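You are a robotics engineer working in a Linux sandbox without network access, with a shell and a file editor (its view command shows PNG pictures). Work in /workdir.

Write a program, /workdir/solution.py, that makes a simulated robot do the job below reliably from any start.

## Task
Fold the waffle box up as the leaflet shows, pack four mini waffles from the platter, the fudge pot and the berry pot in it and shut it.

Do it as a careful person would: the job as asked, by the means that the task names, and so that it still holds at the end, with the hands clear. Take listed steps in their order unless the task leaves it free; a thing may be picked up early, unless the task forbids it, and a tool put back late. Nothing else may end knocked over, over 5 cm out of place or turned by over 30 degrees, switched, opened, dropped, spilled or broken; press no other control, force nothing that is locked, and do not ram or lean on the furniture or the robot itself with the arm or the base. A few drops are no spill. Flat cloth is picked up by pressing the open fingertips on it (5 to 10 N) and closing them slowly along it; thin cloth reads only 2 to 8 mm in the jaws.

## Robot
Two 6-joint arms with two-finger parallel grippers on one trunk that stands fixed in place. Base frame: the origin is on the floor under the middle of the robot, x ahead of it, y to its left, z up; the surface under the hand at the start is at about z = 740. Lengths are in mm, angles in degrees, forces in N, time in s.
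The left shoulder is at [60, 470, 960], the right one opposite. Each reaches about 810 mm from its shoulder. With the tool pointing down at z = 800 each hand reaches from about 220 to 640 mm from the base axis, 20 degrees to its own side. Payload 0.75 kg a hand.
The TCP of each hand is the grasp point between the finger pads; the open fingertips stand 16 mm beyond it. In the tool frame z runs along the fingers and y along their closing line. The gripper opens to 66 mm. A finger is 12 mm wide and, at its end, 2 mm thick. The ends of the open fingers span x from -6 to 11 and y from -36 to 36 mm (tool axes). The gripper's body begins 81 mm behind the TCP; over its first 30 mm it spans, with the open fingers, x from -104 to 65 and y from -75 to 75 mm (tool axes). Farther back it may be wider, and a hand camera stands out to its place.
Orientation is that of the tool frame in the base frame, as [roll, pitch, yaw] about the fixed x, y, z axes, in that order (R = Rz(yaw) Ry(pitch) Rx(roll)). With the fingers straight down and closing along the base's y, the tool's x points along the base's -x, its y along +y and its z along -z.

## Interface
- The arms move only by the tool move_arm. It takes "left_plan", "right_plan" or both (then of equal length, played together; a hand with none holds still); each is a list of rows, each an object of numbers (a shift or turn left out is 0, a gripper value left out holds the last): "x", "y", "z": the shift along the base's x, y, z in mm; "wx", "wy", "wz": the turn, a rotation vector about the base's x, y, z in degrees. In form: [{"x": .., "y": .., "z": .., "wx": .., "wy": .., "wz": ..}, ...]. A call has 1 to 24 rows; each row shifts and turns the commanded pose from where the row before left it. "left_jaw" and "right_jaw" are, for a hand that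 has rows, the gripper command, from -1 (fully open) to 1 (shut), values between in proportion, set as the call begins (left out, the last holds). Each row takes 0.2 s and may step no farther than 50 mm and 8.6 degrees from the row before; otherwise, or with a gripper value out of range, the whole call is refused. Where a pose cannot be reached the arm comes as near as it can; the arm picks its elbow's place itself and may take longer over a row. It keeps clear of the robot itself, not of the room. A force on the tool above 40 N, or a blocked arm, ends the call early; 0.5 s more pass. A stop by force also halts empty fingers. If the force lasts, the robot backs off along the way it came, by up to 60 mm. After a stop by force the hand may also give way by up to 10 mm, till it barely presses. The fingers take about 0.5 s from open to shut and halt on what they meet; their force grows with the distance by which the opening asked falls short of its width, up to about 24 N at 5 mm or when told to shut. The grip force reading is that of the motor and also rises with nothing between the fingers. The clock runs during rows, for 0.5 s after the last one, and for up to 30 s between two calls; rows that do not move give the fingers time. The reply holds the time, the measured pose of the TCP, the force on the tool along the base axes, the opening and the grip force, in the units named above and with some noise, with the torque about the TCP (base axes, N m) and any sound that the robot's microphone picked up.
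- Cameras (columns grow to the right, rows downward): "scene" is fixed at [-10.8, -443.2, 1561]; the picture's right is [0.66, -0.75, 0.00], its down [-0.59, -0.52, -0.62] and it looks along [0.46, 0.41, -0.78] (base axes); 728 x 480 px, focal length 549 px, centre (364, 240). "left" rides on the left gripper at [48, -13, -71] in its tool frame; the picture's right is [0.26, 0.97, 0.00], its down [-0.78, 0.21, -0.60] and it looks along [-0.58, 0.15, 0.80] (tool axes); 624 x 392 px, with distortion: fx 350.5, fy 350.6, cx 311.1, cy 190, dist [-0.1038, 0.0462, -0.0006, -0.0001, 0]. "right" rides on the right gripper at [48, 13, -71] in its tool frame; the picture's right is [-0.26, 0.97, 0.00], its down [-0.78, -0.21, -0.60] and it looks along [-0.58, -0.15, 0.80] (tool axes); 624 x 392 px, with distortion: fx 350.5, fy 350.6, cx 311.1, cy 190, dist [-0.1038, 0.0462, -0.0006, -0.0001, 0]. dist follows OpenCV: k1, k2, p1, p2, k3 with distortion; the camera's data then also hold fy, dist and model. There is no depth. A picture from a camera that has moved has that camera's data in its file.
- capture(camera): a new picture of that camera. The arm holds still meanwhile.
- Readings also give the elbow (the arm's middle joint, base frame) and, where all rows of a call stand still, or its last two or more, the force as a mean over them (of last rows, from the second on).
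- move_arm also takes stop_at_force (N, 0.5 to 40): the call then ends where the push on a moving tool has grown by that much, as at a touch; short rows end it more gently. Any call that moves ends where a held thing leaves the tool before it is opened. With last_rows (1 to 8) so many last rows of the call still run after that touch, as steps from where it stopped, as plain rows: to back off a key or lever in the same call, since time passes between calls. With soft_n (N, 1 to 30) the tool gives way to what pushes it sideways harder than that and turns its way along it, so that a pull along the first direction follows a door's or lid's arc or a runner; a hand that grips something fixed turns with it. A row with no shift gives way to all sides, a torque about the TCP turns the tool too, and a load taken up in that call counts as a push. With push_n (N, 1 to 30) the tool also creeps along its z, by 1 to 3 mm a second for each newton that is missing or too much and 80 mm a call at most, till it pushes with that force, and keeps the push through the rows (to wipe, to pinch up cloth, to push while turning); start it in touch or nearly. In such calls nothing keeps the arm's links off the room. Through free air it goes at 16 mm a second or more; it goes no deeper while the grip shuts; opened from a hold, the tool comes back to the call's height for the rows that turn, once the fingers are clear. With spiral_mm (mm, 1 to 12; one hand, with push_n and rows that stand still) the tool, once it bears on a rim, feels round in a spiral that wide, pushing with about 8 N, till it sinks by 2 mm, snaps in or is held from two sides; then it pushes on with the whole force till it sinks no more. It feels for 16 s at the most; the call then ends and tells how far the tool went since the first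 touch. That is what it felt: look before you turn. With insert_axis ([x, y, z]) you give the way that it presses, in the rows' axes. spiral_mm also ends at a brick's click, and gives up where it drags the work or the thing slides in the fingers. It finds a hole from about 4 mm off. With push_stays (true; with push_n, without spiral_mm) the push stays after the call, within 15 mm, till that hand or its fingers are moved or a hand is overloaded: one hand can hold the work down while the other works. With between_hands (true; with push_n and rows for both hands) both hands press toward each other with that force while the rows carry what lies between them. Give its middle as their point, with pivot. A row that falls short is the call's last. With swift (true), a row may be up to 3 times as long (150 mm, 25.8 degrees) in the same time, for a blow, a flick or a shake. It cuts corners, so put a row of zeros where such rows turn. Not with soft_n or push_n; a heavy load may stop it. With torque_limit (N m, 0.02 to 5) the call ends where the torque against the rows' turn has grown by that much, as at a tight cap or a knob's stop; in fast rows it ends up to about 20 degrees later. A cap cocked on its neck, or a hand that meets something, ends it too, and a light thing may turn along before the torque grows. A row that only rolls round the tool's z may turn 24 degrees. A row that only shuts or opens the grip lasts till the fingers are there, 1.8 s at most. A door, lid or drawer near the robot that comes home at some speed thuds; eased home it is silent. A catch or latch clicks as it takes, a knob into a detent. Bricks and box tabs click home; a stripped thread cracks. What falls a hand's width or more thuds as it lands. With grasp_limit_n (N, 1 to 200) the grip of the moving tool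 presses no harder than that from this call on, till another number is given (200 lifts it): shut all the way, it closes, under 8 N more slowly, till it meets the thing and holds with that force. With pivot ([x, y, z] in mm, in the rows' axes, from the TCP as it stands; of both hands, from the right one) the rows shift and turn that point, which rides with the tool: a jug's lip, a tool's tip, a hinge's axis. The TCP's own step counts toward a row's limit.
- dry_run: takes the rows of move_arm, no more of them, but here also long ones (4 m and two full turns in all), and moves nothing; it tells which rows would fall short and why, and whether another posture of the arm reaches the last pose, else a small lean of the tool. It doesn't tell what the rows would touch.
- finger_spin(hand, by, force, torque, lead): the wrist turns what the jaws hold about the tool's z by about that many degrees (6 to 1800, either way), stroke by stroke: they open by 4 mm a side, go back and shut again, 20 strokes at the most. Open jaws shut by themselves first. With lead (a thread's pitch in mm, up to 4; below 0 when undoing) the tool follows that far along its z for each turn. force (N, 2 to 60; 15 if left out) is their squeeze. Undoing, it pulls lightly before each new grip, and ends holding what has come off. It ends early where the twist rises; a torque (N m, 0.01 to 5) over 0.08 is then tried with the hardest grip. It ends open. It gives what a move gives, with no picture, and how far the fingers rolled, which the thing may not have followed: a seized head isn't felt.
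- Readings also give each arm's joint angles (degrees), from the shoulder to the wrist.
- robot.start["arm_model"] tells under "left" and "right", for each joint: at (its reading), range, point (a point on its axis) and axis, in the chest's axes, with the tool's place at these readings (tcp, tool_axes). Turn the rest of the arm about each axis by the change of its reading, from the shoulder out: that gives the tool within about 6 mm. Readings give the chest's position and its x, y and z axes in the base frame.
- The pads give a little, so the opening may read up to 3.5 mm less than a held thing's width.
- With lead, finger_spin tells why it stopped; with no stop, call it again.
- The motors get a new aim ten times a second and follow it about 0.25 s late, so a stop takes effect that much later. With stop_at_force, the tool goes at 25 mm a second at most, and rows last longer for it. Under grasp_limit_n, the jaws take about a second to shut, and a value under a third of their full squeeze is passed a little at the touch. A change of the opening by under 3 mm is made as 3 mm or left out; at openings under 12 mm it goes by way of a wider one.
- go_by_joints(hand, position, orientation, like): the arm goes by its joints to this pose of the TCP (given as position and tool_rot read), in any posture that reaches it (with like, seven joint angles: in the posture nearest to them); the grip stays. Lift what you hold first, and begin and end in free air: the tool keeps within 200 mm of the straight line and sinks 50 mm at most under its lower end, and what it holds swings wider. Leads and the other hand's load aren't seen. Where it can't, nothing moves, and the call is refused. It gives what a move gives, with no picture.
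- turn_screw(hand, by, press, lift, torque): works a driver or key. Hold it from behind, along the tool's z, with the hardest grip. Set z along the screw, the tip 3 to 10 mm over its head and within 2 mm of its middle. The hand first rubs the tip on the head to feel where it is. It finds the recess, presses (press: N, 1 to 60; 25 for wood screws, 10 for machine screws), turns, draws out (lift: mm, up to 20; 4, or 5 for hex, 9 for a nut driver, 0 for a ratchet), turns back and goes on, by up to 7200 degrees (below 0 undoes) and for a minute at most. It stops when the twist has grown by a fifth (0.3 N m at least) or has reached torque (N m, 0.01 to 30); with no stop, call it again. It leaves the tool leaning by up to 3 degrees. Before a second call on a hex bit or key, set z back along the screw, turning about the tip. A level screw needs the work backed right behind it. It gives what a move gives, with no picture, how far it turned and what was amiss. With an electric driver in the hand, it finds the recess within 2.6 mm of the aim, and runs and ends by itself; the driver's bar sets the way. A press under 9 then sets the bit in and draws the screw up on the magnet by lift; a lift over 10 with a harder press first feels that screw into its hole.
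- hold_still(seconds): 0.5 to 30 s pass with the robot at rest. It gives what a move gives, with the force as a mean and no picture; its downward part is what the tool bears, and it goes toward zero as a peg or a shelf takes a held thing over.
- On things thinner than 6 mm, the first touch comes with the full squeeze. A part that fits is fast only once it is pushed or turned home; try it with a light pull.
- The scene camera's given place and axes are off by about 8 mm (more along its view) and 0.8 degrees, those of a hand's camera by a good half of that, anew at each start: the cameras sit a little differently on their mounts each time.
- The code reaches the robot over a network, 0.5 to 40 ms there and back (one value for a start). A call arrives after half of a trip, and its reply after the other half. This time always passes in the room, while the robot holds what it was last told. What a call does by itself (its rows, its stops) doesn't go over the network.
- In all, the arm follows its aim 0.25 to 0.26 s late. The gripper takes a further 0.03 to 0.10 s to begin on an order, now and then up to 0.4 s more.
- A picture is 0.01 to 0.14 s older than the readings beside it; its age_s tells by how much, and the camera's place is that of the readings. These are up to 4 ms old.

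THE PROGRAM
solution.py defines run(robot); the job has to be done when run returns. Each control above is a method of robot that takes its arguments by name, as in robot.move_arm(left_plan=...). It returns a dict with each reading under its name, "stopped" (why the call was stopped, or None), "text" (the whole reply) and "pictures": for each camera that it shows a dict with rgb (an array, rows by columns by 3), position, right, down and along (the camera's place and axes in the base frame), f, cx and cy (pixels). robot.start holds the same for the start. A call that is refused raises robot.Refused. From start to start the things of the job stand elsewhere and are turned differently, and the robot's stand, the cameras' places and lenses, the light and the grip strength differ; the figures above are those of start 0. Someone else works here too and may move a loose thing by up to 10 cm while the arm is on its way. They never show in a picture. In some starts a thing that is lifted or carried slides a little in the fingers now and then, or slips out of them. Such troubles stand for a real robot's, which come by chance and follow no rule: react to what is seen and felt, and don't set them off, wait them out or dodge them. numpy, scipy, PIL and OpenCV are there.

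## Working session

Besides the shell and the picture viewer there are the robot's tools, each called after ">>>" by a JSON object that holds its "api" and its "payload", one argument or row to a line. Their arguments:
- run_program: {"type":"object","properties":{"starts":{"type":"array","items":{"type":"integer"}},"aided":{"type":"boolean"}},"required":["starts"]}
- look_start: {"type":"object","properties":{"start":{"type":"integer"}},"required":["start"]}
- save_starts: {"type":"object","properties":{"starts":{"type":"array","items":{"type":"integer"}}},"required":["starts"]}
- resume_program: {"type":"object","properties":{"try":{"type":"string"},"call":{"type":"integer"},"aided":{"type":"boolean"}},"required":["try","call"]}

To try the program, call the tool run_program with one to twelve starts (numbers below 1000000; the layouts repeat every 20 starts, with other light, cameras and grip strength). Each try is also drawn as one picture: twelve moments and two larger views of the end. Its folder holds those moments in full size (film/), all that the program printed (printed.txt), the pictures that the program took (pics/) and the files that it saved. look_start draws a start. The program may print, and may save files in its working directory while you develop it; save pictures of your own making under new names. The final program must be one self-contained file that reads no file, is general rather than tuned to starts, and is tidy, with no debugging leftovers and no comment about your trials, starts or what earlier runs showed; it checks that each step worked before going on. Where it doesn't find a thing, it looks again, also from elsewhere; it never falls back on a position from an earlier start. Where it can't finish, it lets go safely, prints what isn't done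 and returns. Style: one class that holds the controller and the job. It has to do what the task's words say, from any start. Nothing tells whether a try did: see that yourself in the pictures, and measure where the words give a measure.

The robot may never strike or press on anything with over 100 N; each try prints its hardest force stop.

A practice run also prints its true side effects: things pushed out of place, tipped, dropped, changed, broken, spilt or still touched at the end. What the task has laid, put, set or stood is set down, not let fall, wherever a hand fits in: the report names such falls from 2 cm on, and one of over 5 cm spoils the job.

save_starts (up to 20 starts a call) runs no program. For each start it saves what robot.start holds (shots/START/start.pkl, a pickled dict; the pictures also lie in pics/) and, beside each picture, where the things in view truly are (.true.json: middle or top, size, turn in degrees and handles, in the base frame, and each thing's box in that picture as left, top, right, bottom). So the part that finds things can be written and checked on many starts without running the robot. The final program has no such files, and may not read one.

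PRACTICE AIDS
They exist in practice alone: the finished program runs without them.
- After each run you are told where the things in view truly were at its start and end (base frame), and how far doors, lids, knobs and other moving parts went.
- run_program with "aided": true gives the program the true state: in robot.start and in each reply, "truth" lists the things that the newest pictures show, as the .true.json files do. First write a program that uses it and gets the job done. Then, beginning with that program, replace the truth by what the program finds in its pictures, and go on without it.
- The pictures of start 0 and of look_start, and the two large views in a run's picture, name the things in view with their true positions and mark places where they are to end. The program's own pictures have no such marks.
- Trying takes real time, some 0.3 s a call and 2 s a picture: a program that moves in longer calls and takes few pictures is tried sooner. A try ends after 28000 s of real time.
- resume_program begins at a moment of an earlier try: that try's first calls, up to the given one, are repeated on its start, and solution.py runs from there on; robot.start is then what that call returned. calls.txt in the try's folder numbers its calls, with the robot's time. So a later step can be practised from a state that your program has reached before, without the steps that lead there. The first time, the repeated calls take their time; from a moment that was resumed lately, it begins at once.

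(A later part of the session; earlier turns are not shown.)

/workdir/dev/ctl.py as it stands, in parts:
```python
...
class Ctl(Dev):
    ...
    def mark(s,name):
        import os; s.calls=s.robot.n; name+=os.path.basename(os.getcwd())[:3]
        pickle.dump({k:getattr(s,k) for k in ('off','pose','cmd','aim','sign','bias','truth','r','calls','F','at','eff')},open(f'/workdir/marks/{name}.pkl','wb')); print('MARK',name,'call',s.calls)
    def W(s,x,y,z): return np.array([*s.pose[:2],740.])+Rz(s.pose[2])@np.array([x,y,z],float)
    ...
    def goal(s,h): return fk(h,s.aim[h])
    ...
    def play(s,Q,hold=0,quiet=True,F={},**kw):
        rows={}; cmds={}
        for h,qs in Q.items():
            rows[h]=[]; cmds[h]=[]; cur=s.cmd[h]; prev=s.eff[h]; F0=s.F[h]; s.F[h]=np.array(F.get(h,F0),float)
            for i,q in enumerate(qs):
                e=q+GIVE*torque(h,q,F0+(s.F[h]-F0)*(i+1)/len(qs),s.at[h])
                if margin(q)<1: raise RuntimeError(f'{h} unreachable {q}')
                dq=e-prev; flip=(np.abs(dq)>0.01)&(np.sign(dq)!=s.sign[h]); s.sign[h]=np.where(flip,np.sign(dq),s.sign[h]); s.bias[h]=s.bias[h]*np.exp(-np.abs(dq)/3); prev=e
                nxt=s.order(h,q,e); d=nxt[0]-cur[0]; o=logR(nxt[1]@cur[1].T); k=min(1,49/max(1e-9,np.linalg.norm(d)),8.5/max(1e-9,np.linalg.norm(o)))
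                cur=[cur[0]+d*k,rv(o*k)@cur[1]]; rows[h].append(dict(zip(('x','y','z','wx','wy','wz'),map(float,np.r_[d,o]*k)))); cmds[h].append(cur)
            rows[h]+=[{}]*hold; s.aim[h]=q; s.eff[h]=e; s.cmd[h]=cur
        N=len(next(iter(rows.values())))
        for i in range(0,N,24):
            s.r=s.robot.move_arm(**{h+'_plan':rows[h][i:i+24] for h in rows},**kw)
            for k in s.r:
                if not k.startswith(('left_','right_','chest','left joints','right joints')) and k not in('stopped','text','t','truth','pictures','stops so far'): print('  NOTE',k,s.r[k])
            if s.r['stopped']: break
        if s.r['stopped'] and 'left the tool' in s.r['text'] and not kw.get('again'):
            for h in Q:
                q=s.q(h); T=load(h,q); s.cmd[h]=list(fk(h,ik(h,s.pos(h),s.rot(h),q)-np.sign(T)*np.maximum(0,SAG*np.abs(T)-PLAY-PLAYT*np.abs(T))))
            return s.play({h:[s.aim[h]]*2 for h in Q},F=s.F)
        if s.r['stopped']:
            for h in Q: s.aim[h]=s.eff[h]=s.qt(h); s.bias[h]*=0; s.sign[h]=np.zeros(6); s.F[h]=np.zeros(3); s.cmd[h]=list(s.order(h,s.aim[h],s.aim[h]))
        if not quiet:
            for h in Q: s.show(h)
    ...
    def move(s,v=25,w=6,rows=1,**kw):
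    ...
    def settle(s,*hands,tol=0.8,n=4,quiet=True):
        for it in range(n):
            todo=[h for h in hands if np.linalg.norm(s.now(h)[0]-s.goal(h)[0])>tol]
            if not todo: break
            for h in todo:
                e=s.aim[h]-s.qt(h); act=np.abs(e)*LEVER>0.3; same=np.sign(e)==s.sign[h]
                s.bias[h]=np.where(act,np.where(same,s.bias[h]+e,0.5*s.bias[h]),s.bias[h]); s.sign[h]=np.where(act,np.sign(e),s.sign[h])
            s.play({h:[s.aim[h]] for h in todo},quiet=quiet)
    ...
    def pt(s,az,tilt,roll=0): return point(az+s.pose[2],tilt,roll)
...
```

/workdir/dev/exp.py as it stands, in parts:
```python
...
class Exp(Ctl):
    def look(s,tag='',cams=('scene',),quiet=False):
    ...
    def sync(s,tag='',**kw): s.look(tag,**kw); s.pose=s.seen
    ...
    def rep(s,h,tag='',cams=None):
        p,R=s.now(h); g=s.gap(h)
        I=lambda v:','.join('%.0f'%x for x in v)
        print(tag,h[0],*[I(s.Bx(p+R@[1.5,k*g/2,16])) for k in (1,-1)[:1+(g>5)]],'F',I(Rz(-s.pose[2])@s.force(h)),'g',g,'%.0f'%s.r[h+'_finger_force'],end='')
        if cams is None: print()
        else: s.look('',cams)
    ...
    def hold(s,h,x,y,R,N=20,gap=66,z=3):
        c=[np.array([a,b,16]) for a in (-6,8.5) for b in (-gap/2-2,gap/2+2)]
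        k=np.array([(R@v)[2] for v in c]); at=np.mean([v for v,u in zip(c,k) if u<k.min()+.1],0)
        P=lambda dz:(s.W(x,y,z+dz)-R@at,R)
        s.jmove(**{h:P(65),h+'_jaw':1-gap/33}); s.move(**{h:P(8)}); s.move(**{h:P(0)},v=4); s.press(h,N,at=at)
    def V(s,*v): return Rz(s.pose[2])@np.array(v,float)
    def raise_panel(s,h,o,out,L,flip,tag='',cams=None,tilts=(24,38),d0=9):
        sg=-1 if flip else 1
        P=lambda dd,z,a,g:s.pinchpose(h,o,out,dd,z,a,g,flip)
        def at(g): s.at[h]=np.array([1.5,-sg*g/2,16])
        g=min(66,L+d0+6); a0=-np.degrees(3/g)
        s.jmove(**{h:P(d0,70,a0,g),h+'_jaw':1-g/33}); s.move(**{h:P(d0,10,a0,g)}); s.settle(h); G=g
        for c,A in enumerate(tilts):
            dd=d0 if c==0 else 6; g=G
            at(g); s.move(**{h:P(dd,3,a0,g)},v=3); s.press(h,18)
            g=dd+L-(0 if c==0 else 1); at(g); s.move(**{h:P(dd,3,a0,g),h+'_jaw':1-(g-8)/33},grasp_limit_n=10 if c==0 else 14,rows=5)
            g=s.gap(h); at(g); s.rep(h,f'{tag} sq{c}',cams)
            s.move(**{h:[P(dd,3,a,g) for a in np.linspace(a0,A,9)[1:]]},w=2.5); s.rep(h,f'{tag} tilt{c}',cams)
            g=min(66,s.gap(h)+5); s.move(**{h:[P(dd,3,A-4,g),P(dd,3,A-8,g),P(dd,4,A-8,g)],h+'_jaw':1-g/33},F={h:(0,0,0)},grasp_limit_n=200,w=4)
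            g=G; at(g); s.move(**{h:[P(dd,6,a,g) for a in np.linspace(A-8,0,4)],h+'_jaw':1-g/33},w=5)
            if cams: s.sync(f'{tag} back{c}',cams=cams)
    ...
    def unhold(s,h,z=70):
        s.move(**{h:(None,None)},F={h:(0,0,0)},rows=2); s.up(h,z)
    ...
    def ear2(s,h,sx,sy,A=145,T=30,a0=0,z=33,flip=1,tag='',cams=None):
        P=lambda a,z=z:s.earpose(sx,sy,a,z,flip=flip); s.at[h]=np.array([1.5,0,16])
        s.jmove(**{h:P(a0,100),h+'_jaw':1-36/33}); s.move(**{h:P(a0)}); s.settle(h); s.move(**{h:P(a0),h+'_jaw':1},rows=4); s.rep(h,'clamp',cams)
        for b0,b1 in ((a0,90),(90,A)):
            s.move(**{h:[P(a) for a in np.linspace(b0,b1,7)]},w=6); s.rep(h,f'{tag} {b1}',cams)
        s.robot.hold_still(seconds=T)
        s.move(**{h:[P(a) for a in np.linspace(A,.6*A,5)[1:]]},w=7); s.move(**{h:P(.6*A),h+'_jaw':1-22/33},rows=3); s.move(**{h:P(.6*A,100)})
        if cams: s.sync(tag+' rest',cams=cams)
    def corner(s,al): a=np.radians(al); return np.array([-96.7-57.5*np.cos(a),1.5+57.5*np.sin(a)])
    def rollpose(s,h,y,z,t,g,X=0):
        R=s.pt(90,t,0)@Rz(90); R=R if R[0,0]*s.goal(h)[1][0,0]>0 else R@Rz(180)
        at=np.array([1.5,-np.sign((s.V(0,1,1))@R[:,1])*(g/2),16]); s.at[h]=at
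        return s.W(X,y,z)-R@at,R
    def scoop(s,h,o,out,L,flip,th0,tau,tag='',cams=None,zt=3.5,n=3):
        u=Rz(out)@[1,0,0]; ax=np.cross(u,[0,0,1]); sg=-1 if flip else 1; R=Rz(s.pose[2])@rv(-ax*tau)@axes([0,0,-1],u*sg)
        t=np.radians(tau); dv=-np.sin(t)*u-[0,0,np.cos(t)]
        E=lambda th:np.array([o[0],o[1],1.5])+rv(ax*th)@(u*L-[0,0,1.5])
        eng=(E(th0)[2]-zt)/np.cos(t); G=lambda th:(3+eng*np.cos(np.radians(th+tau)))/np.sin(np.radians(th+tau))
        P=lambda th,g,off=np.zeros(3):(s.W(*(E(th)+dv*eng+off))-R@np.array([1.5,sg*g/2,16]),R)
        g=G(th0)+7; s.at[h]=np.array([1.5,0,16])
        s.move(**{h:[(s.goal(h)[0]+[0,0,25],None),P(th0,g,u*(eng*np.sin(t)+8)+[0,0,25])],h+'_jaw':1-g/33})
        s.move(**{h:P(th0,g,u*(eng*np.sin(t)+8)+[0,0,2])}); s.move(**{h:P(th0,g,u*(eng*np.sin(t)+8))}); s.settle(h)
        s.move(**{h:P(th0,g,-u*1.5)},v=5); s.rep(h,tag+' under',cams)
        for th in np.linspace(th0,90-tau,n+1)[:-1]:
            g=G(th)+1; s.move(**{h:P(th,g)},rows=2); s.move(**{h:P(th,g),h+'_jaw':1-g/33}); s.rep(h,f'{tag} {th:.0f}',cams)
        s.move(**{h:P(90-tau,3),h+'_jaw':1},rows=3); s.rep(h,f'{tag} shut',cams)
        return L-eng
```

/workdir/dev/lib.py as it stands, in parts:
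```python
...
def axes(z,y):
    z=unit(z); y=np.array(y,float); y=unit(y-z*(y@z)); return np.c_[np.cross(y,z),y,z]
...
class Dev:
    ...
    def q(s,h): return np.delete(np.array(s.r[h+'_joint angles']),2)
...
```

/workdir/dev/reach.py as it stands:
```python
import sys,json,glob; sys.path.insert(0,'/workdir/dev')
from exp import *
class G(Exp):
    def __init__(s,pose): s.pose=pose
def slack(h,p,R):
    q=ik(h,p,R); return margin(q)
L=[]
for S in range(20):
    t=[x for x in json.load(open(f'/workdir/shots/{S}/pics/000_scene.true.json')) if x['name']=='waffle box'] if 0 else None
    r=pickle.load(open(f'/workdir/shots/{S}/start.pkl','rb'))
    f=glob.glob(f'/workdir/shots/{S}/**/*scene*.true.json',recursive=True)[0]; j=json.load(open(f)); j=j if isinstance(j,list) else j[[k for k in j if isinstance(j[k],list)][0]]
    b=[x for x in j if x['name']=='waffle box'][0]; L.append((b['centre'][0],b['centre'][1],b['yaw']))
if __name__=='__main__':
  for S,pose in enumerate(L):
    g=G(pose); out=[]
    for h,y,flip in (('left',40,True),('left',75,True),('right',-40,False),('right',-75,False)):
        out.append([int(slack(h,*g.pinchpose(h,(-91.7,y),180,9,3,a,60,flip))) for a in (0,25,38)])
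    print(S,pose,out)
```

```bash
cd /workdir; python3 - <<'E'
s=open('dev/exp.py').read()
i=s.index("    def scoop(")
s=s[:i]+'''    def panelR(s,out,flip,a,lean=0):
        u=Rz(out)@[1,0,0]; ax=np.cross(u,[0,0,1]); sg=-1 if flip else 1
        return Rz(s.pose[2])@rv(ax*a)@rv(u*lean)@axes([0,0,-1],u*sg)
    def bp(s,o,out,flip,th,r,lean=0,dz=0):
        u=Rz(out)@[1,0,0]; ax=np.cross(u,[0,0,1]); R=s.panelR(out,flip,th-90,lean)
        return s.W(*(np.array([o[0],o[1],1.5+dz])+rv(ax*th)@u*r))-R@np.array([1.5,0,16]),R
    def scoop(s,h,o,out,L,flip,th0,tau,tag='',cams=None,zt=5.5,lean=0):
        u=Rz(out)@[1,0,0]; ax=np.cross(u,[0,0,1]); sg=-1 if flip else 1; R=s.panelR(out,flip,-tau,lean)
        t=np.radians(tau); dv=-np.sin(t)*u-[0,0,np.cos(t)]; zt+=7*np.sin(np.radians(abs(lean)))
        E=lambda th:np.array([o[0],o[1],1.5])+rv(ax*th)@(u*L-[0,0,1.5])
        eng=(E(th0)[2]-zt)/np.cos(t); G=lambda th:(3+eng*np.cos(np.radians(th+tau)))/np.sin(np.radians(th+tau))
        g=max(20,G(th0)+8); s.at[h]=np.array([1.5,0,16])
        P=lambda off:(s.W(*(E(th0)+dv*eng+off))-R@np.array([1.5,sg*g/2,16]),R); b=u*(eng*np.sin(t)+7); Z=np.array([0,0,1.])
        s.move(**{h:[(s.goal(h)[0]+[0,0,25],None),P(b+25*Z)],h+'_jaw':1-g/33})
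        s.move(**{h:P(b+5*Z)}); s.settle(h); s.move(**{h:[P(b),P(-u*1.5)]},v=4); s.rep(h,tag+' under',cams)
        s.move(**{h:P(-u*3+7*Z)},rows=2); s.rep(h,tag+' lift',cams)
        r=L-eng; s.move(**{h:s.bp(o,out,flip,90-tau,r,lean),h+'_jaw':1},rows=2,hold=1); s.rep(h,f'{tag} shut r={r:.0f}',cams)
        return r
    def slide(s,h,P,target):
        p0=np.array(s.pose); way=[]
        for f in np.linspace(0,1,6)[1:]:
            s.pose=p0+(np.array(target)-p0)*f; way.append(P())
        s.move(**{h:way},v=12,w=3,F={h:(0,0,0)})
'''+s[s.index("    def corner("):i] if s.index("    def corner(")>i else s[:i]+'''    def panelR(s,out,flip,a,lean=0):
        u=Rz(out)@[1,0,0]; ax=np.cross(u,[0,0,1]); sg=-1 if flip else 1
        return Rz(s.pose[2])@rv(ax*a)@rv(u*lean)@axes([0,0,-1],u*sg)
    def bp(s,o,out,flip,th,r,lean=0,dz=0):
        u=Rz(out)@[1,0,0]; ax=np.cross(u,[0,0,1]); R=s.panelR(out,flip,th-90,lean)
        return s.W(*(np.array([o[0],o[1],1.5+dz])+rv(ax*th)@u*r))-R@np.array([1.5,0,16]),R
    def scoop(s,h,o,out,L,flip,th0,tau,tag='',cams=None,zt=5.5,lean=0):
        u=Rz(out)@[1,0,0]; ax=np.cross(u,[0,0,1]); sg=-1 if flip else 1; R=s.panelR(out,flip,-tau,lean)
        t=np.radians(tau); dv=-np.sin(t)*u-[0,0,np.cos(t)]; zt+=7*np.sin(np.radians(abs(lean)))
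        E=lambda th:np.array([o[0],o[1],1.5])+rv(ax*th)@(u*L-[0,0,1.5])
        eng=(E(th0)[2]-zt)/np.cos(t); G=lambda th:(3+eng*np.cos(np.radians(th+tau)))/np.sin(np.radians(th+tau))
        g=max(20,G(th0)+8); s.at[h]=np.array([1.5,0,16])
        P=lambda off:(s.W(*(E(th0)+dv*eng+off))-R@np.array([1.5,sg*g/2,16]),R); b=u*(eng*np.sin(t)+7); Z=np.array([0,0,1.])
        s.move(**{h:[(s.goal(h)[0]+[0,0,25],None),P(b+25*Z)],h+'_jaw':1-g/33})
        s.move(**{h:P(b+5*Z)}); s.settle(h); s.move(**{h:[P(b),P(-u*1.5)]},v=4); s.rep(h,tag+' under',cams)
        s.move(**{h:P(-u*3+7*Z)},rows=2); s.rep(h,tag+' lift',cams)
        r=L-eng; s.move(**{h:s.bp(o,out,flip,90-tau,r,lean),h+'_jaw':1},rows=2,hold=1); s.rep(h,f'{tag} shut r={r:.0f}',cams)
        return r
    def slide(s,h,P,target):
        p0=np.array(s.pose); way=[]
        for f in np.linspace(0,1,6)[1:]:
            s.pose=p0+(np.array(target)-p0)*f; way.append(P())
        s.move(**{h:way},v=12,w=3,F={h:(0,0,0)})
'''
s=s.replace("tilts=(24,38),d0=9):","tilts=(24,38),d0=9,T=0):").replace("s.rep(h,f'{tag} sq{c}',cams)","cams and s.rep(h,f'{tag} sq{c}')").replace("s.rep(h,f'{tag} tilt{c}',cams)\n","s.rep(h,f'{tag} tilt{c}',cams)\n            if T: s.robot.hold_still(seconds=T)\n")
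open('dev/exp.py','w').write(s)
E
cat > /tmp/r.py <<'E'
import sys; sys.path.insert(0,'/workdir/dev')
from reach import *
for pose in ((350,10,0),(350,20,-3),(355,30,0)):
    g=G(pose)
    for lean in (0,15,-15):
        print(pose,lean,g.bp((10,-154.4),-90,True,135,32,lean)[1][:,2].round(2),[int(slack('right',*g.bp((10,-154.4),-90,True,a,32,lean))) for a in (55,90,135,140)])
g=G((358,50,-3))
for roll in (0,180): print(ik('left',g.W(0,58,10),g.pt(-90,37,roll)))
E
python3 /tmp/r.py; grep -n "corner\|def scoop" dev/exp.py | head
```

```text
(350, 10, 0) 0 [ 0.  -0.7 -0.7] [42, 37, 1, -6]
(350, 10, 0) 15 [ 0.3 -0.7 -0.7] [45, 41, 9, 4]
(350, 10, 0) -15 [-0.3 -0.7 -0.7] [35, 30, -99, -99]
(350, 20, -3) 0 [-0.  -0.7 -0.7] [43, 37, -1, -99]
(350, 20, -3) 15 [ 0.2 -0.7 -0.7] [46, 40, 6, 1]
(350, 20, -3) -15 [-0.3 -0.7 -0.7] [36, 30, -99, -99]
(355, 30, 0) 0 [ 0.  -0.7 -0.7] [40, 34, -99, -99]
(355, 30, 0) 15 [ 0.3 -0.7 -0.7] [44, 38, 4, -1]
(355, 30, 0) -15 [-0.3 -0.7 -0.7] [34, 27, -99, -99]
[  38.2   37.3  110.1   74.3   30.7 -120.5]
[ 38.2  37.3 110.1  74.3  30.7  59.5]
149:    def corner(s,al): a=np.radians(al); return np.array([-96.7-57.5*np.cos(a),1.5+57.5*np.sin(a)])
160:    def scoop(s,h,o,out,L,flip,th0,tau,tag='',cams=None,zt=5.5,lean=0):
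```

```bash
cd /workdir; cat > solution.py <<'E'
import sys; sys.path.insert(0,'/workdir/dev')
from exp import *
def run(robot):
    d=Exp(robot,'/workdir/marks/a047.pkl'); cams=['right','scene']
    HR=lambda:d.pt(-90,37,180)
    d.hold('left',0,58,HR(),20); d.sync('',cams=cams)
    d.ear2('right',1,-1,A=147,a0=-8,flip=1); d.ear2('right',-1,-1,A=147,a0=-8,flip=1)
    h='right'; X=13; o,out,flip=(X,-154.4),-90,True; ln=17
    d.unhold('left'); d.sync('',cams=cams); d.mark('b')
    d.raise_panel(h,(0,-153),out,49.6,flip,'in',None,tilts=(26,38,38),d0=5,T=6); d.sync('',cams=cams)
    th=d.ang['in']+d.ang['top']+d.ang['fw']
    r=d.scoop(h,o,out,48.2,flip,th,35,'in',cams,lean=ln)
    B=lambda a,r=r:d.bp(o,out,flip,a,r,ln)
    d.move(right=[B(a) for a in (65,75,90)],w=6); d.slide(h,lambda:B(90),(350,15,0)); d.rep(h,'carried',cams); d.mark('c')
    d.move(right=[B(a) for a in np.linspace(90,137,6)],w=5,F={h:(0,0,-4)}); d.rep(h,'bent',cams); d.robot.hold_still(seconds=30)
    d.move(right=[B(a) for a in np.linspace(137,85,6)],w=6,F={h:(0,0,0)}); d.slide(h,lambda:B(85),(358,50,-3))
    d.hold('left',0,58,HR(),20); d.look('held',cams=cams); d.mark('d')
    def Kc(al,t,r=r): y,z=d.corner(al); return d.bp((X,y),out,flip,90+t,r,ln,z-1.5)
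    d.move(right=[Kc(a,min(a*.8-5,24)) for a in np.linspace(0,44,7)],v=8); d.rep(h,'carried',cams)
    d.robot.hold_still(seconds=15)
    d.move(right=[Kc(a,a*.5) for a in (36,30,22)],v=8); d.move(right=Kc(22,11),right_jaw=1-30/33,rows=3); d.move(right=Kc(22,11,80),right_jaw=-1); d.sync('rest',cams=cams)
    A=lambda *a:d.rollpose(h,*a)
    def O(al,r): a=np.radians(al); return -96.7-r*np.cos(a)-1.5*np.sin(a),1.5+r*np.sin(a)-1.5*np.cos(a)
    d.move(right=A(-170,70,30,66)); d.move(right=A(-165,12,42,66)); d.move(right=A(-145,9,45,66),v=8)
    for al in (30,50,70,86):
        a=np.radians(al); d.move(right=A(*O(al,45),45,66),F={h:d.V(0,np.sin(a),np.cos(a))*2.5},v=6)
    d.rep(h,al,cams); d.mark('h')
E
```

```text
(no output)
```

>>> {"api": "resume_program", "payload": {
  "try": "047_start3",
  "call": 159,
  "aided": true
}}

```text
start 3: the program ran to its end; ended at 554 s after 113 calls; force stops 0; side effects: wx box is still touched; picture: runs/051_start3/film.png
truly, at the start (base frame, mm): waffle box middle [473.0, 55.0, 741.0], turned -14.0 degrees; mini waffle middle [399.0, -221.0, 758.0], turned -96.0 degrees; waffle box inside top [473.0, 56.0, 743.0], turned -14.0 degrees; mini waffle middle [387.0, -305.0, 758.0], turned -101.0 degrees; mini waffle middle [472.0, -317.0, 758.0], turned -95.0 degrees; mini waffle middle [484.0, -234.0, 758.0], turned -100.0 degrees; fudge pot middle [569.0, -246.0, 764.0], turned -89.0 degrees; berry pot middle [557.0, -329.0, 764.0], turned -109.0 degrees; waffle box left side middle [359.0, 84.0, 741.0], turned to 0.0 degrees (shut 90.0, open 0.0); waffle box left front ear middle [329.0, -35.0, 741.0], turned to -0.0 degrees (shut 90.0, open 0.0); platter middle [477.0, -275.0, 744.0], turned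 -98.0 degrees; waffle box front wall middle [442.0, -64.0, 741.0], turned to -0.0 degrees (shut 90.0, open 0.0); waffle box wall top middle [435.0, -92.0, 741.0], turned to -0.0 degrees (shut 90.0, open 0.0); waffle box inner wall middle [428.0, -119.0, 741.0], turned to 0.0 degrees (shut 90.0, open 0.0); waffle box left back ear middle [389.0, 202.0, 741.0], turned to 0.0 degrees (shut 90.0, open 0.0); waffle box back wall middle [503.0, 173.0, 741.0], turned to -0.0 degrees (shut 90.0, open 0.0)
truly, at the end (base frame, mm): waffle box middle [362.0, 60.0, 741.0], turned -8.0 degrees; mini waffle middle [399.0, -221.0, 758.0], turned -96.0 degrees; waffle box inside top [362.0, 62.0, 743.0], turned -8.0 degrees; mini waffle middle [387.0, -305.0, 758.0], turned -101.0 degrees; mini waffle middle [472.0, -317.0, 758.0], turned -95.0 degrees; mini waffle middle [484.0, -234.0, 758.0], turned -100.0 degrees; fudge pot middle [569.0, -246.0, 764.0], turned -89.0 degrees; berry pot middle [557.0, -329.0, 764.0], turned -109.0 degrees; waffle box back wall middle [379.0, 182.0, 741.0], turned to 0.1 degrees (shut 90.0, open 0.0); waffle box inner wall middle [337.0, -116.0, 748.0], turned to 16.0 degrees (shut 90.0, open 0.0); waffle box wall top middle [341.0, -89.0, 742.0], turned to -1.3 degrees (shut 90.0, open 0.0); waffle box left side middle [270.0, 74.0, 767.0], turned to 86.3 degrees (shut 90.0, open 0.0); waffle box front wall middle [345.0, -61.0, 742.0], turned to 0.2 degrees (shut 90.0, open 0.0); waffle box right front ear middle [412.0, -42.0, 769.0], turned to 86.7 degrees (shut 90.0, open 0.0); waffle box left back ear middle [283.0, 194.0, 767.0], turned to -7.6 degrees (shut 90.0, open 0.0); waffle box right side middle [454.0, 47.0, 767.0], turned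 to 86.7 degrees (shut 90.0, open 0.0)
truly, parts that move: waffle box left side turns from 90 (shut) to 0 (open) degrees: 0 at the start, 0 to 144.3 on the way, 86.3 at the end; waffle box left front ear turns from 90 (shut) to 0 (open) degrees: -0 at the start, -18.8 to 145.9 on the way, 86.5 at the end; waffle box front wall turns from 90 (shut) to 0 (open) degrees: -0 at the start, -1.6 to 1.9 on the way, 0.2 at the end; waffle box wall top turns from 90 (shut) to 0 (open) degrees: -0 at the start, -6.1 to 9.4 on the way, -1.3 at the end; waffle box inner wall turns from 90 (shut) to 0 (open) degrees: 0 at the start, 0 to 56.4 on the way, 16 at the end; waffle box left back ear turns from 90 (shut) to 0 (open) degrees: 0 at the start, -19.1 to 0 on the way, -7.6 at the end; waffle box back wall turns from 90 (shut) to 0 (open) degrees: -0 at the start, -0 to 0.4 on the way, 0.1 at the end; waffle box right back ear turns from 90 (shut) to 0 (open) degrees: -1 at the start, -21.9 to -1 on the way, -9.5 at the end
   (356.6,52.6,-9.0|0) F=87 Fbe=-10 Nbe=-8 N=86
clamp r 96,-132,34 F 1,1,-1 g 2.0 26
 90 r 50,-90,34 F -3,-5,0 g 2.0 26
 147 r 69,-56,34 F -3,-4,0 g 2.0 26
clamp r -98,-132,34 F -0,1,-1 g 2.0 26
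 90 r -51,-94,34 F -1,-2,0 g 2.0 26
 147 r -68,-58,35 F -0,-1,-0 g 2.0 26
   (355.8,52.2,-8.9|0) Nfe=87 Nbe=-8 Fbe=-10 N=86 F=87
MARK b051 call 194
in tilt0 r -1,-150,6 -0,-195,27 F -3,-6,23 g 49.9 8
in tilt1 r 1,-149,6 1,-188,36 F -3,-5,24 g 49.0 7
in tilt2 r 0,-148,6 0,-184,33 F -3,-7,25 g 44.7 0
   (357.6,56.6,-8.5|0) in=30 Ffe=87 F=87 N=86 Fbe=-10 Nfe=87
  NOTE right hand out of reach, approached as far as the arm can row 7 (row 7: the arm can't take that pose from this posture; short by 3.0 mm and 4.0 degrees)
  NOTE right hand out of reach, approached as far as the arm can row 1 (row 1: the arm can't take that pose from this posture; short by 20.0 mm and 8.0 degrees)
  NOTE right hand out of reach, approached as far as the arm can row 5 (row 5: the arm would meet the robot's body; short by 7.0 mm and 3.0 degrees)
in under r -127,-299,54 -128,-320,58 F -1,-1,1 g 20.6 0   (360.3,59.1,-8.1|0) N=86 F=87 Nbe=-8 Fbe=-10 Nfe=86 Ffe=87 in=25
in lift r -95,-255,42 -100,-275,42 F -0,-1,2 g 20.6 0   (360.3,59.1,-8.1|0) N=86 F=87 Nbe=-8 Fbe=-10 in=25 Nfe=86
in shut r=27 r -47,-234,30 F -1,-3,1 g 0.0 21   (360.4,59.2,-8.1|0) in=25 N=86 F=87 Nbe=-8 Fbe=-10
carried r 24,-233,49 F 1,4,-2 g 0.0 20   (360.3,59.1,-8.1|0) in=25 N=86 F=87 Nbe=-8 Fbe=-10
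MARK c051 call 242
bent r 28,-204,68 F -9,-13,35 g 0.0 20   (360.4,59.0,-8.1|0) in=7 top=-6 N=87 F=87 Nbe=-8 fw=-2 Fbe=-10
  held (362.2,60.2,-8.1|0) in=16 N=86 Nbe=-8 F=87 Fbe=-10
MARK d051 call 254
carried r 30,-204,89 F -3,-5,1 g 0.0 20   (362.2,60.2,-8.1|0) N=86 in=16 Nbe=-8 F=87 Ffe=87
  rest (362.1,60.4,-8.0|0) N=86 Nbe=-8 F=87 Fbe=-10 in=16 Ffe=87
86 r 10,-123,85 21,-186,72 F -2,-3,1 g 66.1 0   (362.2,60.4,-8.0|0) in=16 N=86 Ffe=87 Nbe=-8 F=87
MARK h051 call 272
```

```bash
cd /workdir; python3 - <<'E'
s=open('dev/ctl.py').read()
s=s.replace("                dq=e-prev; flip=","                if np.abs(e-prev).max()>16 or abs(q[4])<10: print('  WARN',h,q.round(),(e-prev).round())\n                dq=e-prev; flip=")
s=s.replace("            if s.r['stopped']: break\n        if s.r['stopped'] and 'left","            if 'out of reach' in s.r['text']: raise RuntimeError('fell short')\n            if s.r['stopped']: break\n        if s.r['stopped'] and 'left")
open('dev/ctl.py','w').write(s)
s=open('solution.py').read()
a=s.index("    d.hold('left',0,58,HR(),20); d.sync('',cams=cams)"); b=s.index("    d.raise_panel")
s=s[:a]+"    h='right'; X=10; o,out,flip=(X,-154.4),-90,True; ln=12\n"+s[b:]
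s=s.replace('a047','b051').replace("th,35,'in'","th,15,'in'").replace("(350,15,0)","(348,10,0)").replace("137","136")
open('solution.py','w').write(s)
E
```

```text
(no output)
```

>>> {"api": "resume_program", "payload": {
  "try": "051_start3",
  "call": 194,
  "aided": true
}}

```text
start 3: the program ran to its end; ended at 553 s after 78 calls; force stops 1, the hardest at 40 N; side effects: wx box is still touched; picture: runs/052_start3/film.png
truly, at the start (base frame, mm): waffle box middle [473.0, 55.0, 741.0], turned -14.0 degrees; mini waffle middle [399.0, -221.0, 758.0], turned -96.0 degrees; waffle box inside top [473.0, 56.0, 743.0], turned -14.0 degrees; mini waffle middle [387.0, -305.0, 758.0], turned -101.0 degrees; mini waffle middle [472.0, -317.0, 758.0], turned -95.0 degrees; mini waffle middle [484.0, -234.0, 758.0], turned -100.0 degrees; fudge pot middle [569.0, -246.0, 764.0], turned -89.0 degrees; berry pot middle [557.0, -329.0, 764.0], turned -109.0 degrees; waffle box left side middle [359.0, 84.0, 741.0], turned to 0.0 degrees (shut 90.0, open 0.0); waffle box left front ear middle [329.0, -35.0, 741.0], turned to -0.0 degrees (shut 90.0, open 0.0); platter middle [477.0, -275.0, 744.0], turned -98.0 degrees; waffle box front wall middle [442.0, -64.0, 741.0], turned to -0.0 degrees (shut 90.0, open 0.0); waffle box wall top middle [435.0, -92.0, 741.0], turned to -0.0 degrees (shut 90.0, open 0.0); waffle box inner wall middle [428.0, -119.0, 741.0], turned to 0.0 degrees (shut 90.0, open 0.0); waffle box left back ear middle [389.0, 202.0, 741.0], turned to 0.0 degrees (shut 90.0, open 0.0); waffle box back wall middle [503.0, 173.0, 741.0], turned to -0.0 degrees (shut 90.0, open 0.0)
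truly, at the end (base frame, mm): waffle box middle [347.0, 56.0, 741.0], turned 1.0 degrees; mini waffle middle [399.0, -221.0, 758.0], turned -96.0 degrees; waffle box inside top [347.0, 58.0, 743.0], turned 1.0 degrees; mini waffle middle [387.0, -305.0, 758.0], turned -101.0 degrees; mini waffle middle [472.0, -317.0, 758.0], turned -95.0 degrees; mini waffle middle [484.0, -234.0, 758.0], turned -100.0 degrees; fudge pot middle [569.0, -246.0, 764.0], turned -89.0 degrees; berry pot middle [557.0, -329.0, 764.0], turned -109.0 degrees; waffle box back wall middle [344.0, 179.0, 741.0], turned to 0.1 degrees (shut 90.0, open 0.0); waffle box left front ear middle [286.0, -40.0, 769.0], turned to 86.4 degrees (shut 90.0, open 0.0); waffle box right front ear middle [413.0, -37.0, 769.0], turned to 86.6 degrees (shut 90.0, open 0.0); waffle box front wall middle [350.0, -66.0, 742.0], turned to 0.1 degrees (shut 90.0, open 0.0); waffle box right side middle [440.0, 59.0, 767.0], turned to 86.7 degrees (shut 90.0, open 0.0); waffle box wall top middle [351.0, -95.0, 742.0], turned to -0.0 degrees (shut 90.0, open 0.0); waffle box right back ear middle [442.0, 180.0, 767.0], turned to -9.5 degrees (shut 90.0, open 0.0); waffle box inner wall middle [352.0, -121.0, 752.0], turned to 23.7 degrees (shut 90.0, open 0.0)
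truly, parts that move: waffle box left side turns from 90 (shut) to 0 (open) degrees: 0 at the start, 0 to 89.9 on the way, 86.1 at the end; waffle box left front ear turns from 90 (shut) to 0 (open) degrees: -0 at the start, -7.8 to 145.9 on the way, 86.4 at the end; waffle box front wall turns from 90 (shut) to 0 (open) degrees: -0 at the start, -0.3 to 0.8 on the way, 0.1 at the end; waffle box wall top turns from 90 (shut) to 0 (open) degrees: -0 at the start, -1.3 to 11.1 on the way, -0 at the end; waffle box inner wall turns from 90 (shut) to 0 (open) degrees: 0 at the start, 0 to 48.2 on the way, 23.7 at the end; waffle box left back ear turns from 90 (shut) to 0 (open) degrees: 0 at the start, -7.8 to 0 on the way, -7.7 at the end; waffle box back wall turns from 90 (shut) to 0 (open) degrees: -0 at the start, -0 to 0.2 on the way, 0.1 at the end; waffle box right back ear turns from 90 (shut) to 0 (open) degrees: -9.7 at the start, -9.7 to -9.5 on the way, -9.5 at the end
in tilt0 r 3,-150,5 3,-196,28 F -2,-5,22 g 51.6 9
  NOTE stopped in row 2 (right hand) the force on the tool passed its limit at 40 N (the readings are from after the stop); the commanded pose is now the measured one
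in tilt1 r 2,-146,6 1,-190,40 F -1,-4,6 g 55.4 0
in tilt2 r 0,-149,6 1,-188,36 F -2,-3,25 g 49.9 10
   (354.3,51.4,-9.2|0) in=22 Ffe=87 F=87 Fbe=-10 Nbe=-8 Nfe=87
in under r 11,-168,13 11,-196,6 F -1,-3,2 g 28.7 0   (355.6,53.8,-8.9|0) in=18 Ffe=87 Nfe=87 F=87 Fbe=-10
in lift r 9,-167,20 9,-195,13 F -0,-0,-4 g 28.7 0   (356.0,54.8,-8.9|0) in=20 Ffe=87 Nfe=87 F=87 N=86
in shut r=36 r 11,-164,37 F 1,-2,-1 g 4.6 26   (357.2,67.0,-8.1|0) in=41 top=8 Ffe=87 Nfe=87 F=87 N=86
  WARN right [ 51.  24. 121.  11.   8.  52.] [ -2.  -1.   4.  16.  -8. -16.]
  WARN right [ 52.  25. 117.  -5.  16.  68.] [  2.   1.  -4. -16.   8.  16.]
carried r 10,-151,37 10,-157,37 F 2,5,-1 g 5.5 26   (348.8,39.3,0.6|0) in=41 top=6 Ffe=87 Fbe=-10 Nfe=86 F=87
MARK c052 call 241
  NOTE stopped in row 7 (right hand) the held thing left the tool; the commanded pose is now the measured one
bent r 9,-130,28 F -2,-6,2 g 0.0 20   (346.4,57.6,1.5|0) in=24 Ffe=87 Nfe=86 F=87 Fbe=-10 N=86
  held (347.2,56.4,1.5|0) in=24 Ffe=87 F=87 Fbe=-10 N=86 Nfe=86
MARK d052 call 254
carried r 10,-121,80 F -2,-6,0 g 0.0 21   (347.2,56.4,1.5|0) Ffe=87 in=24 F=87 Nfe=86 Fbe=-10 N=86
  rest (347.2,56.4,1.5|0) F=87 Fbe=-10 in=24 Ffe=87 N=86
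86 r -2,-50,99 -2,-96,51 F -2,-3,2 g 66.1 0   (347.0,56.4,1.5|0) Nfe=86 Ffe=87 F=87 Fbe=-10 in=24
MARK h052 call 272
```

```bash
cd /workdir; sed -n '195,222p' runs/052_start3/calls.txt | cut -c1-220; sed -n '258,268p' runs/050_start3/calls.txt | cut -c1-220
```

```text
195 407.0 s move_arm
196 408.1 s move_arm
197 408.8 s move_arm
198 409.6 s move_arm
199 410.3 s move_arm
200 411.4 s move_arm
201 412.8 s move_arm
202 414.3 s move_arm
203 418.5 s move_arm
204 425.1 s hold_still
205 426.2 s move_arm
206 428.2 s move_arm
207 429.1 s move_arm
208 430.5 s move_arm
209 431.3 s move_arm
210 436.7 s move_arm
211 443.2 s hold_still
212 444.7 s move_arm
213 446.7 s move_arm
214 447.6 s move_arm
215 448.9 s move_arm
216 450.4 s move_arm
217 455.8 s move_arm
218 462.3 s hold_still
219 463.9 s move_arm
220 465.8 s move_arm
221 465.8 s capture
222 465.8 s capture
258 444.1 s move_arm
259 444.8 s go_by_joints
260 444.8 s capture
261 444.9 s capture
262 446.9 s move_arm
263 447.6 s move_arm
264 448.4 s move_arm
265 449.1 s move_arm
266 449.8 s move_arm
267 450.6 s move_arm
268 451.3 s move_arm
```

```bash
cd /workdir; python3 - <<'E'
s=open('dev/exp.py').read()
a=s.index("    def scoop("); b=s.index("    def slide(")
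s=s[:a]+'''    def scoop(s,h,o,out,L,flip,th0,tau,tag='',cams=None,zt=3.5,lean=0):
        u=Rz(out)@[1,0,0]; ax=np.cross(u,[0,0,1]); sg=-1 if flip else 1; R=s.panelR(out,flip,-tau,lean)
        t=np.radians(tau); dv=-np.sin(t)*u-[0,0,np.cos(t)]; c=-np.cos(t)*u+[0,0,np.sin(t)]; extra=14
        zt+=7*np.sin(np.radians(abs(lean)))+extra/2*np.sin(t)
        E=lambda th:np.array([o[0],o[1],1.5])+rv(ax*th)@(u*L-[0,0,1.5])
        eng=(E(th0)[2]-zt)/np.cos(t); G=lambda th:(3+eng*np.cos(np.radians(th+tau)))/np.sin(np.radians(th+tau))
        g=G(th0)+extra; s.at[h]=np.array([1.5,0,16]); Z=np.array([0,0,1.])
        P=lambda th,off=0*Z:(s.W(*(E(th)+dv*eng+c*G(th)/2+off))-R@s.at[h],R)
        s.move(**{h:[(s.goal(h)[0]+[0,0,25],None),P(th0,-dv*35)],h+'_jaw':1-g/33})
        s.move(**{h:P(th0,-dv*5)}); s.settle(h); s.move(**{h:P(th0)},v=3); s.rep(h,tag+' under',cams)
        s.move(**{h:P(th0),h+'_jaw':1},rows=2); s.rep(h,tag+' wedge',cams)
        s.move(**{h:[P(a) for a in np.linspace(th0,90-tau,5)[1:]]}); r=L-eng; s.rep(h,f'{tag} shut r={r:.0f}',cams)
        return r
'''+s[b:]
open('dev/exp.py','w').write(s)
s=open('solution.py').read()
s=s.replace("'in',None,tilts","'in',['scene'],tilts").replace("; d.sync('',cams=cams)\n    th=","; d.sync('',cams=cams); d.mark('p')\n    th=").replace("(65,75,90)","(82,90)").replace("d.mark('c')","d.mark('c'); assert d.ang['in']>70")
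open('solution.py','w').write(s)
E
```

```text
(no output)
```

>>> {"api": "resume_program", "payload": {
  "try": "051_start3",
  "call": 194,
  "aided": true
}}

```text
start 3: the program ran to its end; ended at 551 s after 81 calls; force stops 0; side effects: wx box is still touched; wx box front is still touched; picture: runs/053_start3/film.png
truly, at the start (base frame, mm): waffle box middle [473.0, 55.0, 741.0], turned -14.0 degrees; mini waffle middle [399.0, -221.0, 758.0], turned -96.0 degrees; waffle box inside top [473.0, 56.0, 743.0], turned -14.0 degrees; mini waffle middle [387.0, -305.0, 758.0], turned -101.0 degrees; mini waffle middle [472.0, -317.0, 758.0], turned -95.0 degrees; mini waffle middle [484.0, -234.0, 758.0], turned -100.0 degrees; fudge pot middle [569.0, -246.0, 764.0], turned -89.0 degrees; berry pot middle [557.0, -329.0, 764.0], turned -109.0 degrees; waffle box left side middle [359.0, 84.0, 741.0], turned to 0.0 degrees (shut 90.0, open 0.0); waffle box left front ear middle [329.0, -35.0, 741.0], turned to -0.0 degrees (shut 90.0, open 0.0); platter middle [477.0, -275.0, 744.0], turned -98.0 degrees; waffle box front wall middle [442.0, -64.0, 741.0], turned to -0.0 degrees (shut 90.0, open 0.0); waffle box wall top middle [435.0, -92.0, 741.0], turned to -0.0 degrees (shut 90.0, open 0.0); waffle box inner wall middle [428.0, -119.0, 741.0], turned to 0.0 degrees (shut 90.0, open 0.0); waffle box left back ear middle [389.0, 202.0, 741.0], turned to 0.0 degrees (shut 90.0, open 0.0); waffle box back wall middle [503.0, 173.0, 741.0], turned to -0.0 degrees (shut 90.0, open 0.0)
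truly, at the end (base frame, mm): waffle box middle [357.0, 49.0, 741.0], turned -3.0 degrees; mini waffle middle [399.0, -221.0, 758.0], turned -96.0 degrees; waffle box inside top [357.0, 50.0, 743.0], turned -3.0 degrees; mini waffle middle [387.0, -305.0, 758.0], turned -101.0 degrees; mini waffle middle [472.0, -317.0, 758.0], turned -95.0 degrees; mini waffle middle [484.0, -234.0, 758.0], turned -100.0 degrees; fudge pot middle [569.0, -246.0, 764.0], turned -89.0 degrees; berry pot middle [557.0, -329.0, 764.0], turned -109.0 degrees; waffle box inner wall middle [352.0, -36.0, 811.0], turned to 68.6 degrees (shut 90.0, open 0.0); waffle box wall top middle [351.0, -57.0, 795.0], turned to 1.3 degrees (shut 90.0, open 0.0); waffle box front wall middle [352.0, -52.0, 767.0], turned to 80.1 degrees (shut 90.0, open 0.0); waffle box back wall middle [364.0, 171.0, 741.0], turned to 0.1 degrees (shut 90.0, open 0.0); waffle box left side middle [264.0, 54.0, 767.0], turned to 85.9 degrees (shut 90.0, open 0.0); waffle box left back ear middle [267.0, 175.0, 767.0], turned to -7.6 degrees (shut 90.0, open 0.0); waffle box right side middle [450.0, 44.0, 767.0], turned to 86.6 degrees (shut 90.0, open 0.0); waffle box right back ear middle [461.0, 165.0, 767.0], turned to -9.4 degrees (shut 90.0, open 0.0)
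truly, parts that move: waffle box left side turns from 90 (shut) to 0 (open) degrees: 0 at the start, 0 to 86.4 on the way, 85.9 at the end; waffle box left front ear turns from 90 (shut) to 0 (open) degrees: -0 at the start, -0 to 88.3 on the way, 88.3 at the end; waffle box front wall turns from 90 (shut) to 0 (open) degrees: -0 at the start, -0.2 to 80.1 on the way, 80.1 at the end; waffle box wall top turns from 90 (shut) to 0 (open) degrees: -0 at the start, -0 to 14.6 on the way, 1.3 at the end; waffle box inner wall turns from 90 (shut) to 0 (open) degrees: 0 at the start, 0 to 124.3 on the way, 68.6 at the end; waffle box left back ear turns from 90 (shut) to 0 (open) degrees: 0 at the start, -7.7 to 0 on the way, -7.6 at the end; waffle box back wall turns from 90 (shut) to 0 (open) degrees: -0 at the start, -0.1 to 1.9 on the way, 0.1 at the end; waffle box right back ear turns from 90 (shut) to 0 (open) degrees: -9.6 at the start, -9.6 to -9.4 on the way, -9.4 at the end
in sq0 r 0,-149,4 1,-203,2 F -3,-6,21 g 53.9 10
in tilt0 r 0,-149,5 1,-196,29 F -2,-7,24 g 52.8 10   (355.0,50.3,-8.8|0) in=17 top=15 Ffe=87 Nfe=87 Fbe=-10 F=87
  in back0 (356.0,53.5,-8.6|0) in=4 Ffe=87 Nfe=87 F=87 Fbe=-10
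in sq1 r 0,-149,4 0,-203,2 F -3,-7,24 g 53.9 12
in tilt1 r 1,-150,6 1,-189,37 F -3,-5,23 g 50.2 6   (355.0,51.3,-8.8|0) in=38 top=11 Nfe=87 Fbe=-10 F=87 Nbe=-8
  in back1 (356.6,54.8,-8.2|0) in=19 Ffe=87 Nfe=87 F=87 N=86
in sq2 r 0,-151,4 0,-200,2 F -2,-3,21 g 48.7 8
in tilt2 r 1,-150,5 1,-186,34 F -3,-7,22 g 45.8 0   (356.0,51.8,-8.2|0) in=56 top=9 Nfe=87 F=87 Fbe=-10 N=86
  in back2 (357.0,58.4,-8.4|0) in=30 Ffe=87 Nfe=87 F=87 N=86
   (357.0,58.4,-8.4|0) in=30 Ffe=87 Nfe=87 F=87 N=86
MARK p053 call 227
in under r 10,-163,15 10,-197,5 F -2,-2,2 g 36.0 0   (357.4,54.4,-8.2|0) in=31 Ffe=87 Nfe=87 F=87 N=86
in wedge r 12,-167,21 F -1,1,11 g 2.6 26   (356.5,50.9,-7.9|0) in=62 top=5 Ffe=87 Nfe=87 F=87 Fbe=-10
in shut r=29 r 10,-160,31 F -2,-4,0 g 2.0 27   (356.6,55.2,-8.2|1) in=58 top=9 fw=6 Ffe=87 Nfe=87 F=87 N=86
carried r 12,-151,32 F 3,5,-2 g 2.0 26   (351.6,11.0,-0.6|1) in=71 top=11 fw=7 Ffe=87 Nfe=87 Fbe=-10 Nbe=-8
MARK c053 call 245
bent r 9,-134,20 F -3,-7,4 g 2.0 26   (349.8,13.2,-1.2|0) in=122 fw=3 top=10 Ffe=87 Nfe=87 Fbe=-10 Nbe=-8 F=87
  held (357.6,48.4,-2.9|0) in=72 top=2 fw=11 Ffe=87 N=86 Nbe=-8 F=87 Nfe=87
MARK d053 call 257
carried r 9,-127,65 F -2,-4,-5 g 2.0 26   (357.4,48.4,-3.0|1) in=64 top=2 fw=46 Ffe=87 Nfe=87 N=86 Nbe=-8 F=87
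  rest (356.8,48.8,-3.0|0) in=69 fw=25 Ffe=87 N=86 Nbe=-8 F=87
  WARN right [ 41.  27. 115.  72.  28. -19.] [ -1.   3.   2.  17.  -1. -18.]
  WARN right [ 40.  31. 116.  88.  30. -36.] [ -1.   3.   2.  16.   2. -17.]
86 r -0,-56,93 0,-103,46 F -2,-7,2 g 66.1 0   (356.8,48.8,-3.0|0) in=69 fw=80 Ffe=88 Nfe=88 N=86 Nbe=-8 F=87 Fbe=-9
MARK h053 call 275
```

```bash
cd /workdir; cp solution.py dev/seq_front.py; cat > solution.py <<'E'
import sys; sys.path.insert(0,'/workdir/dev')
from exp import *
def run(robot):
    d=Exp(robot,'/workdir/marks/h053.pkl'); cams=['right','scene']
    h='right'; A=lambda *a:d.rollpose(h,*a)
    for y,z,t,g,f in ((-101,45,44,58,2),(-101,45,42,51,2),(-100,44,38,46,2),(-99,42,24,43,1),(-99,36,10,38,0),(-99,30,2,31,0),(-99,25,0,24,0),(-99,22,0,17,0),(-99,22,0,0,0)):
        d.move(right=A(y,z,t,max(g,9)),right_jaw=1-g/33,F={h:d.V(0,f,-2 if 0<t<30 else 0)},v=6,w=4,rows=2); d.rep(h,g,cams)
    d.mark('i')
E
```

```text
(no output)
```

>>> {"api": "resume_program", "payload": {
  "try": "053_start3",
  "call": 275,
  "aided": true
}}

```text
start 3: the program ran to its end; ended at 562 s after 27 calls; force stops 0; side effects: wx box is still touched; wx box front is still touched; wx box inner is still touched; picture: runs/054_start3/film.png
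truly, at the start (base frame, mm): waffle box middle [473.0, 55.0, 741.0], turned -14.0 degrees; mini waffle middle [399.0, -221.0, 758.0], turned -96.0 degrees; waffle box inside top [473.0, 56.0, 743.0], turned -14.0 degrees; mini waffle middle [387.0, -305.0, 758.0], turned -101.0 degrees; mini waffle middle [472.0, -317.0, 758.0], turned -95.0 degrees; mini waffle middle [484.0, -234.0, 758.0], turned -100.0 degrees; fudge pot middle [569.0, -246.0, 764.0], turned -89.0 degrees; berry pot middle [557.0, -329.0, 764.0], turned -109.0 degrees; waffle box left side middle [359.0, 84.0, 741.0], turned to 0.0 degrees (shut 90.0, open 0.0); waffle box left front ear middle [329.0, -35.0, 741.0], turned to -0.0 degrees (shut 90.0, open 0.0); platter middle [477.0, -275.0, 744.0], turned -98.0 degrees; waffle box front wall middle [442.0, -64.0, 741.0], turned to -0.0 degrees (shut 90.0, open 0.0); waffle box wall top middle [435.0, -92.0, 741.0], turned to -0.0 degrees (shut 90.0, open 0.0); waffle box inner wall middle [428.0, -119.0, 741.0], turned to 0.0 degrees (shut 90.0, open 0.0); waffle box left back ear middle [389.0, 202.0, 741.0], turned to 0.0 degrees (shut 90.0, open 0.0); waffle box back wall middle [503.0, 173.0, 741.0], turned to -0.0 degrees (shut 90.0, open 0.0)
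truly, at the end (base frame, mm): waffle box middle [357.0, 49.0, 741.0], turned -3.0 degrees; mini waffle middle [399.0, -221.0, 758.0], turned -96.0 degrees; waffle box inside top [357.0, 51.0, 743.0], turned -3.0 degrees; mini waffle middle [387.0, -305.0, 758.0], turned -101.0 degrees; mini waffle middle [472.0, -317.0, 758.0], turned -95.0 degrees; mini waffle middle [484.0, -234.0, 758.0], turned -100.0 degrees; fudge pot middle [569.0, -246.0, 764.0], turned -89.0 degrees; berry pot middle [557.0, -329.0, 764.0], turned -109.0 degrees; waffle box wall top middle [352.0, -45.0, 796.0], turned to 27.8 degrees (shut 90.0, open 0.0); waffle box inner wall middle [353.0, -34.0, 775.0], turned to 127.8 degrees (shut 90.0, open 0.0); waffle box back wall middle [364.0, 171.0, 741.0], turned to 0.1 degrees (shut 90.0, open 0.0); waffle box left side middle [264.0, 54.0, 767.0], turned to 87.0 degrees (shut 90.0, open 0.0); waffle box left back ear middle [267.0, 175.0, 767.0], turned to -7.6 degrees (shut 90.0, open 0.0); waffle box right side middle [450.0, 44.0, 767.0], turned to 87.1 degrees (shut 90.0, open 0.0); waffle box right back ear middle [461.0, 165.0, 767.0], turned to -9.4 degrees (shut 90.0, open 0.0); waffle box lid middle [370.0, 288.0, 742.0], turned to -0.1 degrees (shut 90.0, open 0.0)
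truly, parts that move: waffle box left side turns from 90 (shut) to 0 (open) degrees: 0 at the start, 0 to 87 on the way, 87 at the end; waffle box left front ear turns from 90 (shut) to 0 (open) degrees: -0 at the start, -0 to 88.7 on the way, 88.7 at the end; waffle box front wall turns from 90 (shut) to 0 (open) degrees: -0 at the start, -0.2 to 84.9 on the way, 84.7 at the end; waffle box wall top turns from 90 (shut) to 0 (open) degrees: -0 at the start, -0 to 27.8 on the way, 27.8 at the end; waffle box inner wall turns from 90 (shut) to 0 (open) degrees: 0 at the start, 0 to 130.7 on the way, 127.8 at the end; waffle box left back ear turns from 90 (shut) to 0 (open) degrees: 0 at the start, -7.7 to 0 on the way, -7.6 at the end; waffle box back wall turns from 90 (shut) to 0 (open) degrees: -0 at the start, -0.1 to 1.9 on the way, 0.1 at the end; waffle box right back ear turns from 90 (shut) to 0 (open) degrees: -9.6 at the start, -9.6 to -9.4 on the way, -9.4 at the end
58 r 1,-59,88 1,-101,47 F -2,-5,3 g 58.3 0   (356.8,48.8,-3.0|0) in=69 fw=83 N=86 Nbe=-8 F=87 Fbe=-9
51 r 1,-64,81 1,-102,47 F -2,-5,2 g 51.3 0   (356.8,48.8,-3.0|0) in=70 fw=82 N=86 Nbe=-8 F=87 Fbe=-9
46 r 1,-63,76 1,-100,47 F -1,-5,2 g 46.7 0   (356.8,48.8,-3.0|0) in=74 fw=85 N=86 Nbe=-8 F=86 Fbe=-9
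43 r 1,-60,59 1,-100,41 F -2,-4,2 g 43.5 0   (356.6,48.9,-3.1|0) in=96 top=4 N=86 Nbe=-8 F=86 Fbe=-9
38 r 1,-61,43 1,-99,36 F -3,-3,3 g 38.6 0   (356.6,48.9,-3.1|0) in=115 top=6 N=86 Nbe=-8 F=86 Fbe=-9
31 r 0,-66,35 0,-97,33 F -2,-2,4 g 31.0 1   (356.6,48.9,-3.1|0) in=128 top=8 N=86 Nbe=-8 F=86 Fbe=-9
24 r -0,-69,34 0,-95,33 F -3,-5,7 g 25.8 7   (356.6,48.9,-3.1|0) in=131 top=10 N=86 Nbe=-8 F=87 Fbe=-9
17 r -0,-75,33 0,-95,33 F 1,3,6 g 20.6 14   (356.6,48.9,-3.1|0) top=21 in=129 N=87 Nbe=-8 F=87 Fbe=-9
0 r -0,-78,33 0,-95,33 F 4,9,3 g 17.4 18   (356.6,48.9,-3.1|0) top=28 in=128 N=87 Nbe=-8 F=87 Fbe=-9
MARK i054 call 302
```

```bash
cd /workdir; cat > solution.py <<'E'
import sys; sys.path.insert(0,'/workdir/dev')
from exp import *
def run(robot):
    d=Exp(robot,'/workdir/marks/i054.pkl'); cams=['right','scene']
    h='right'; A=lambda *a:d.rollpose(h,*a)
    d.robot.hold_still(seconds=2); d.move(right=A(-99,22,0,9)); d.rep(h,'wait',cams)
    for z,f in ((22,6),(22,12),(18,16),(14,18),(10,18)):
        d.move(right=A(-99,z,0,9),F={h:d.V(0,0,-f)},v=3,rows=3); d.rep(h,(z,f),cams)
    d.mark('j')
E
```

```text
(no output)
```

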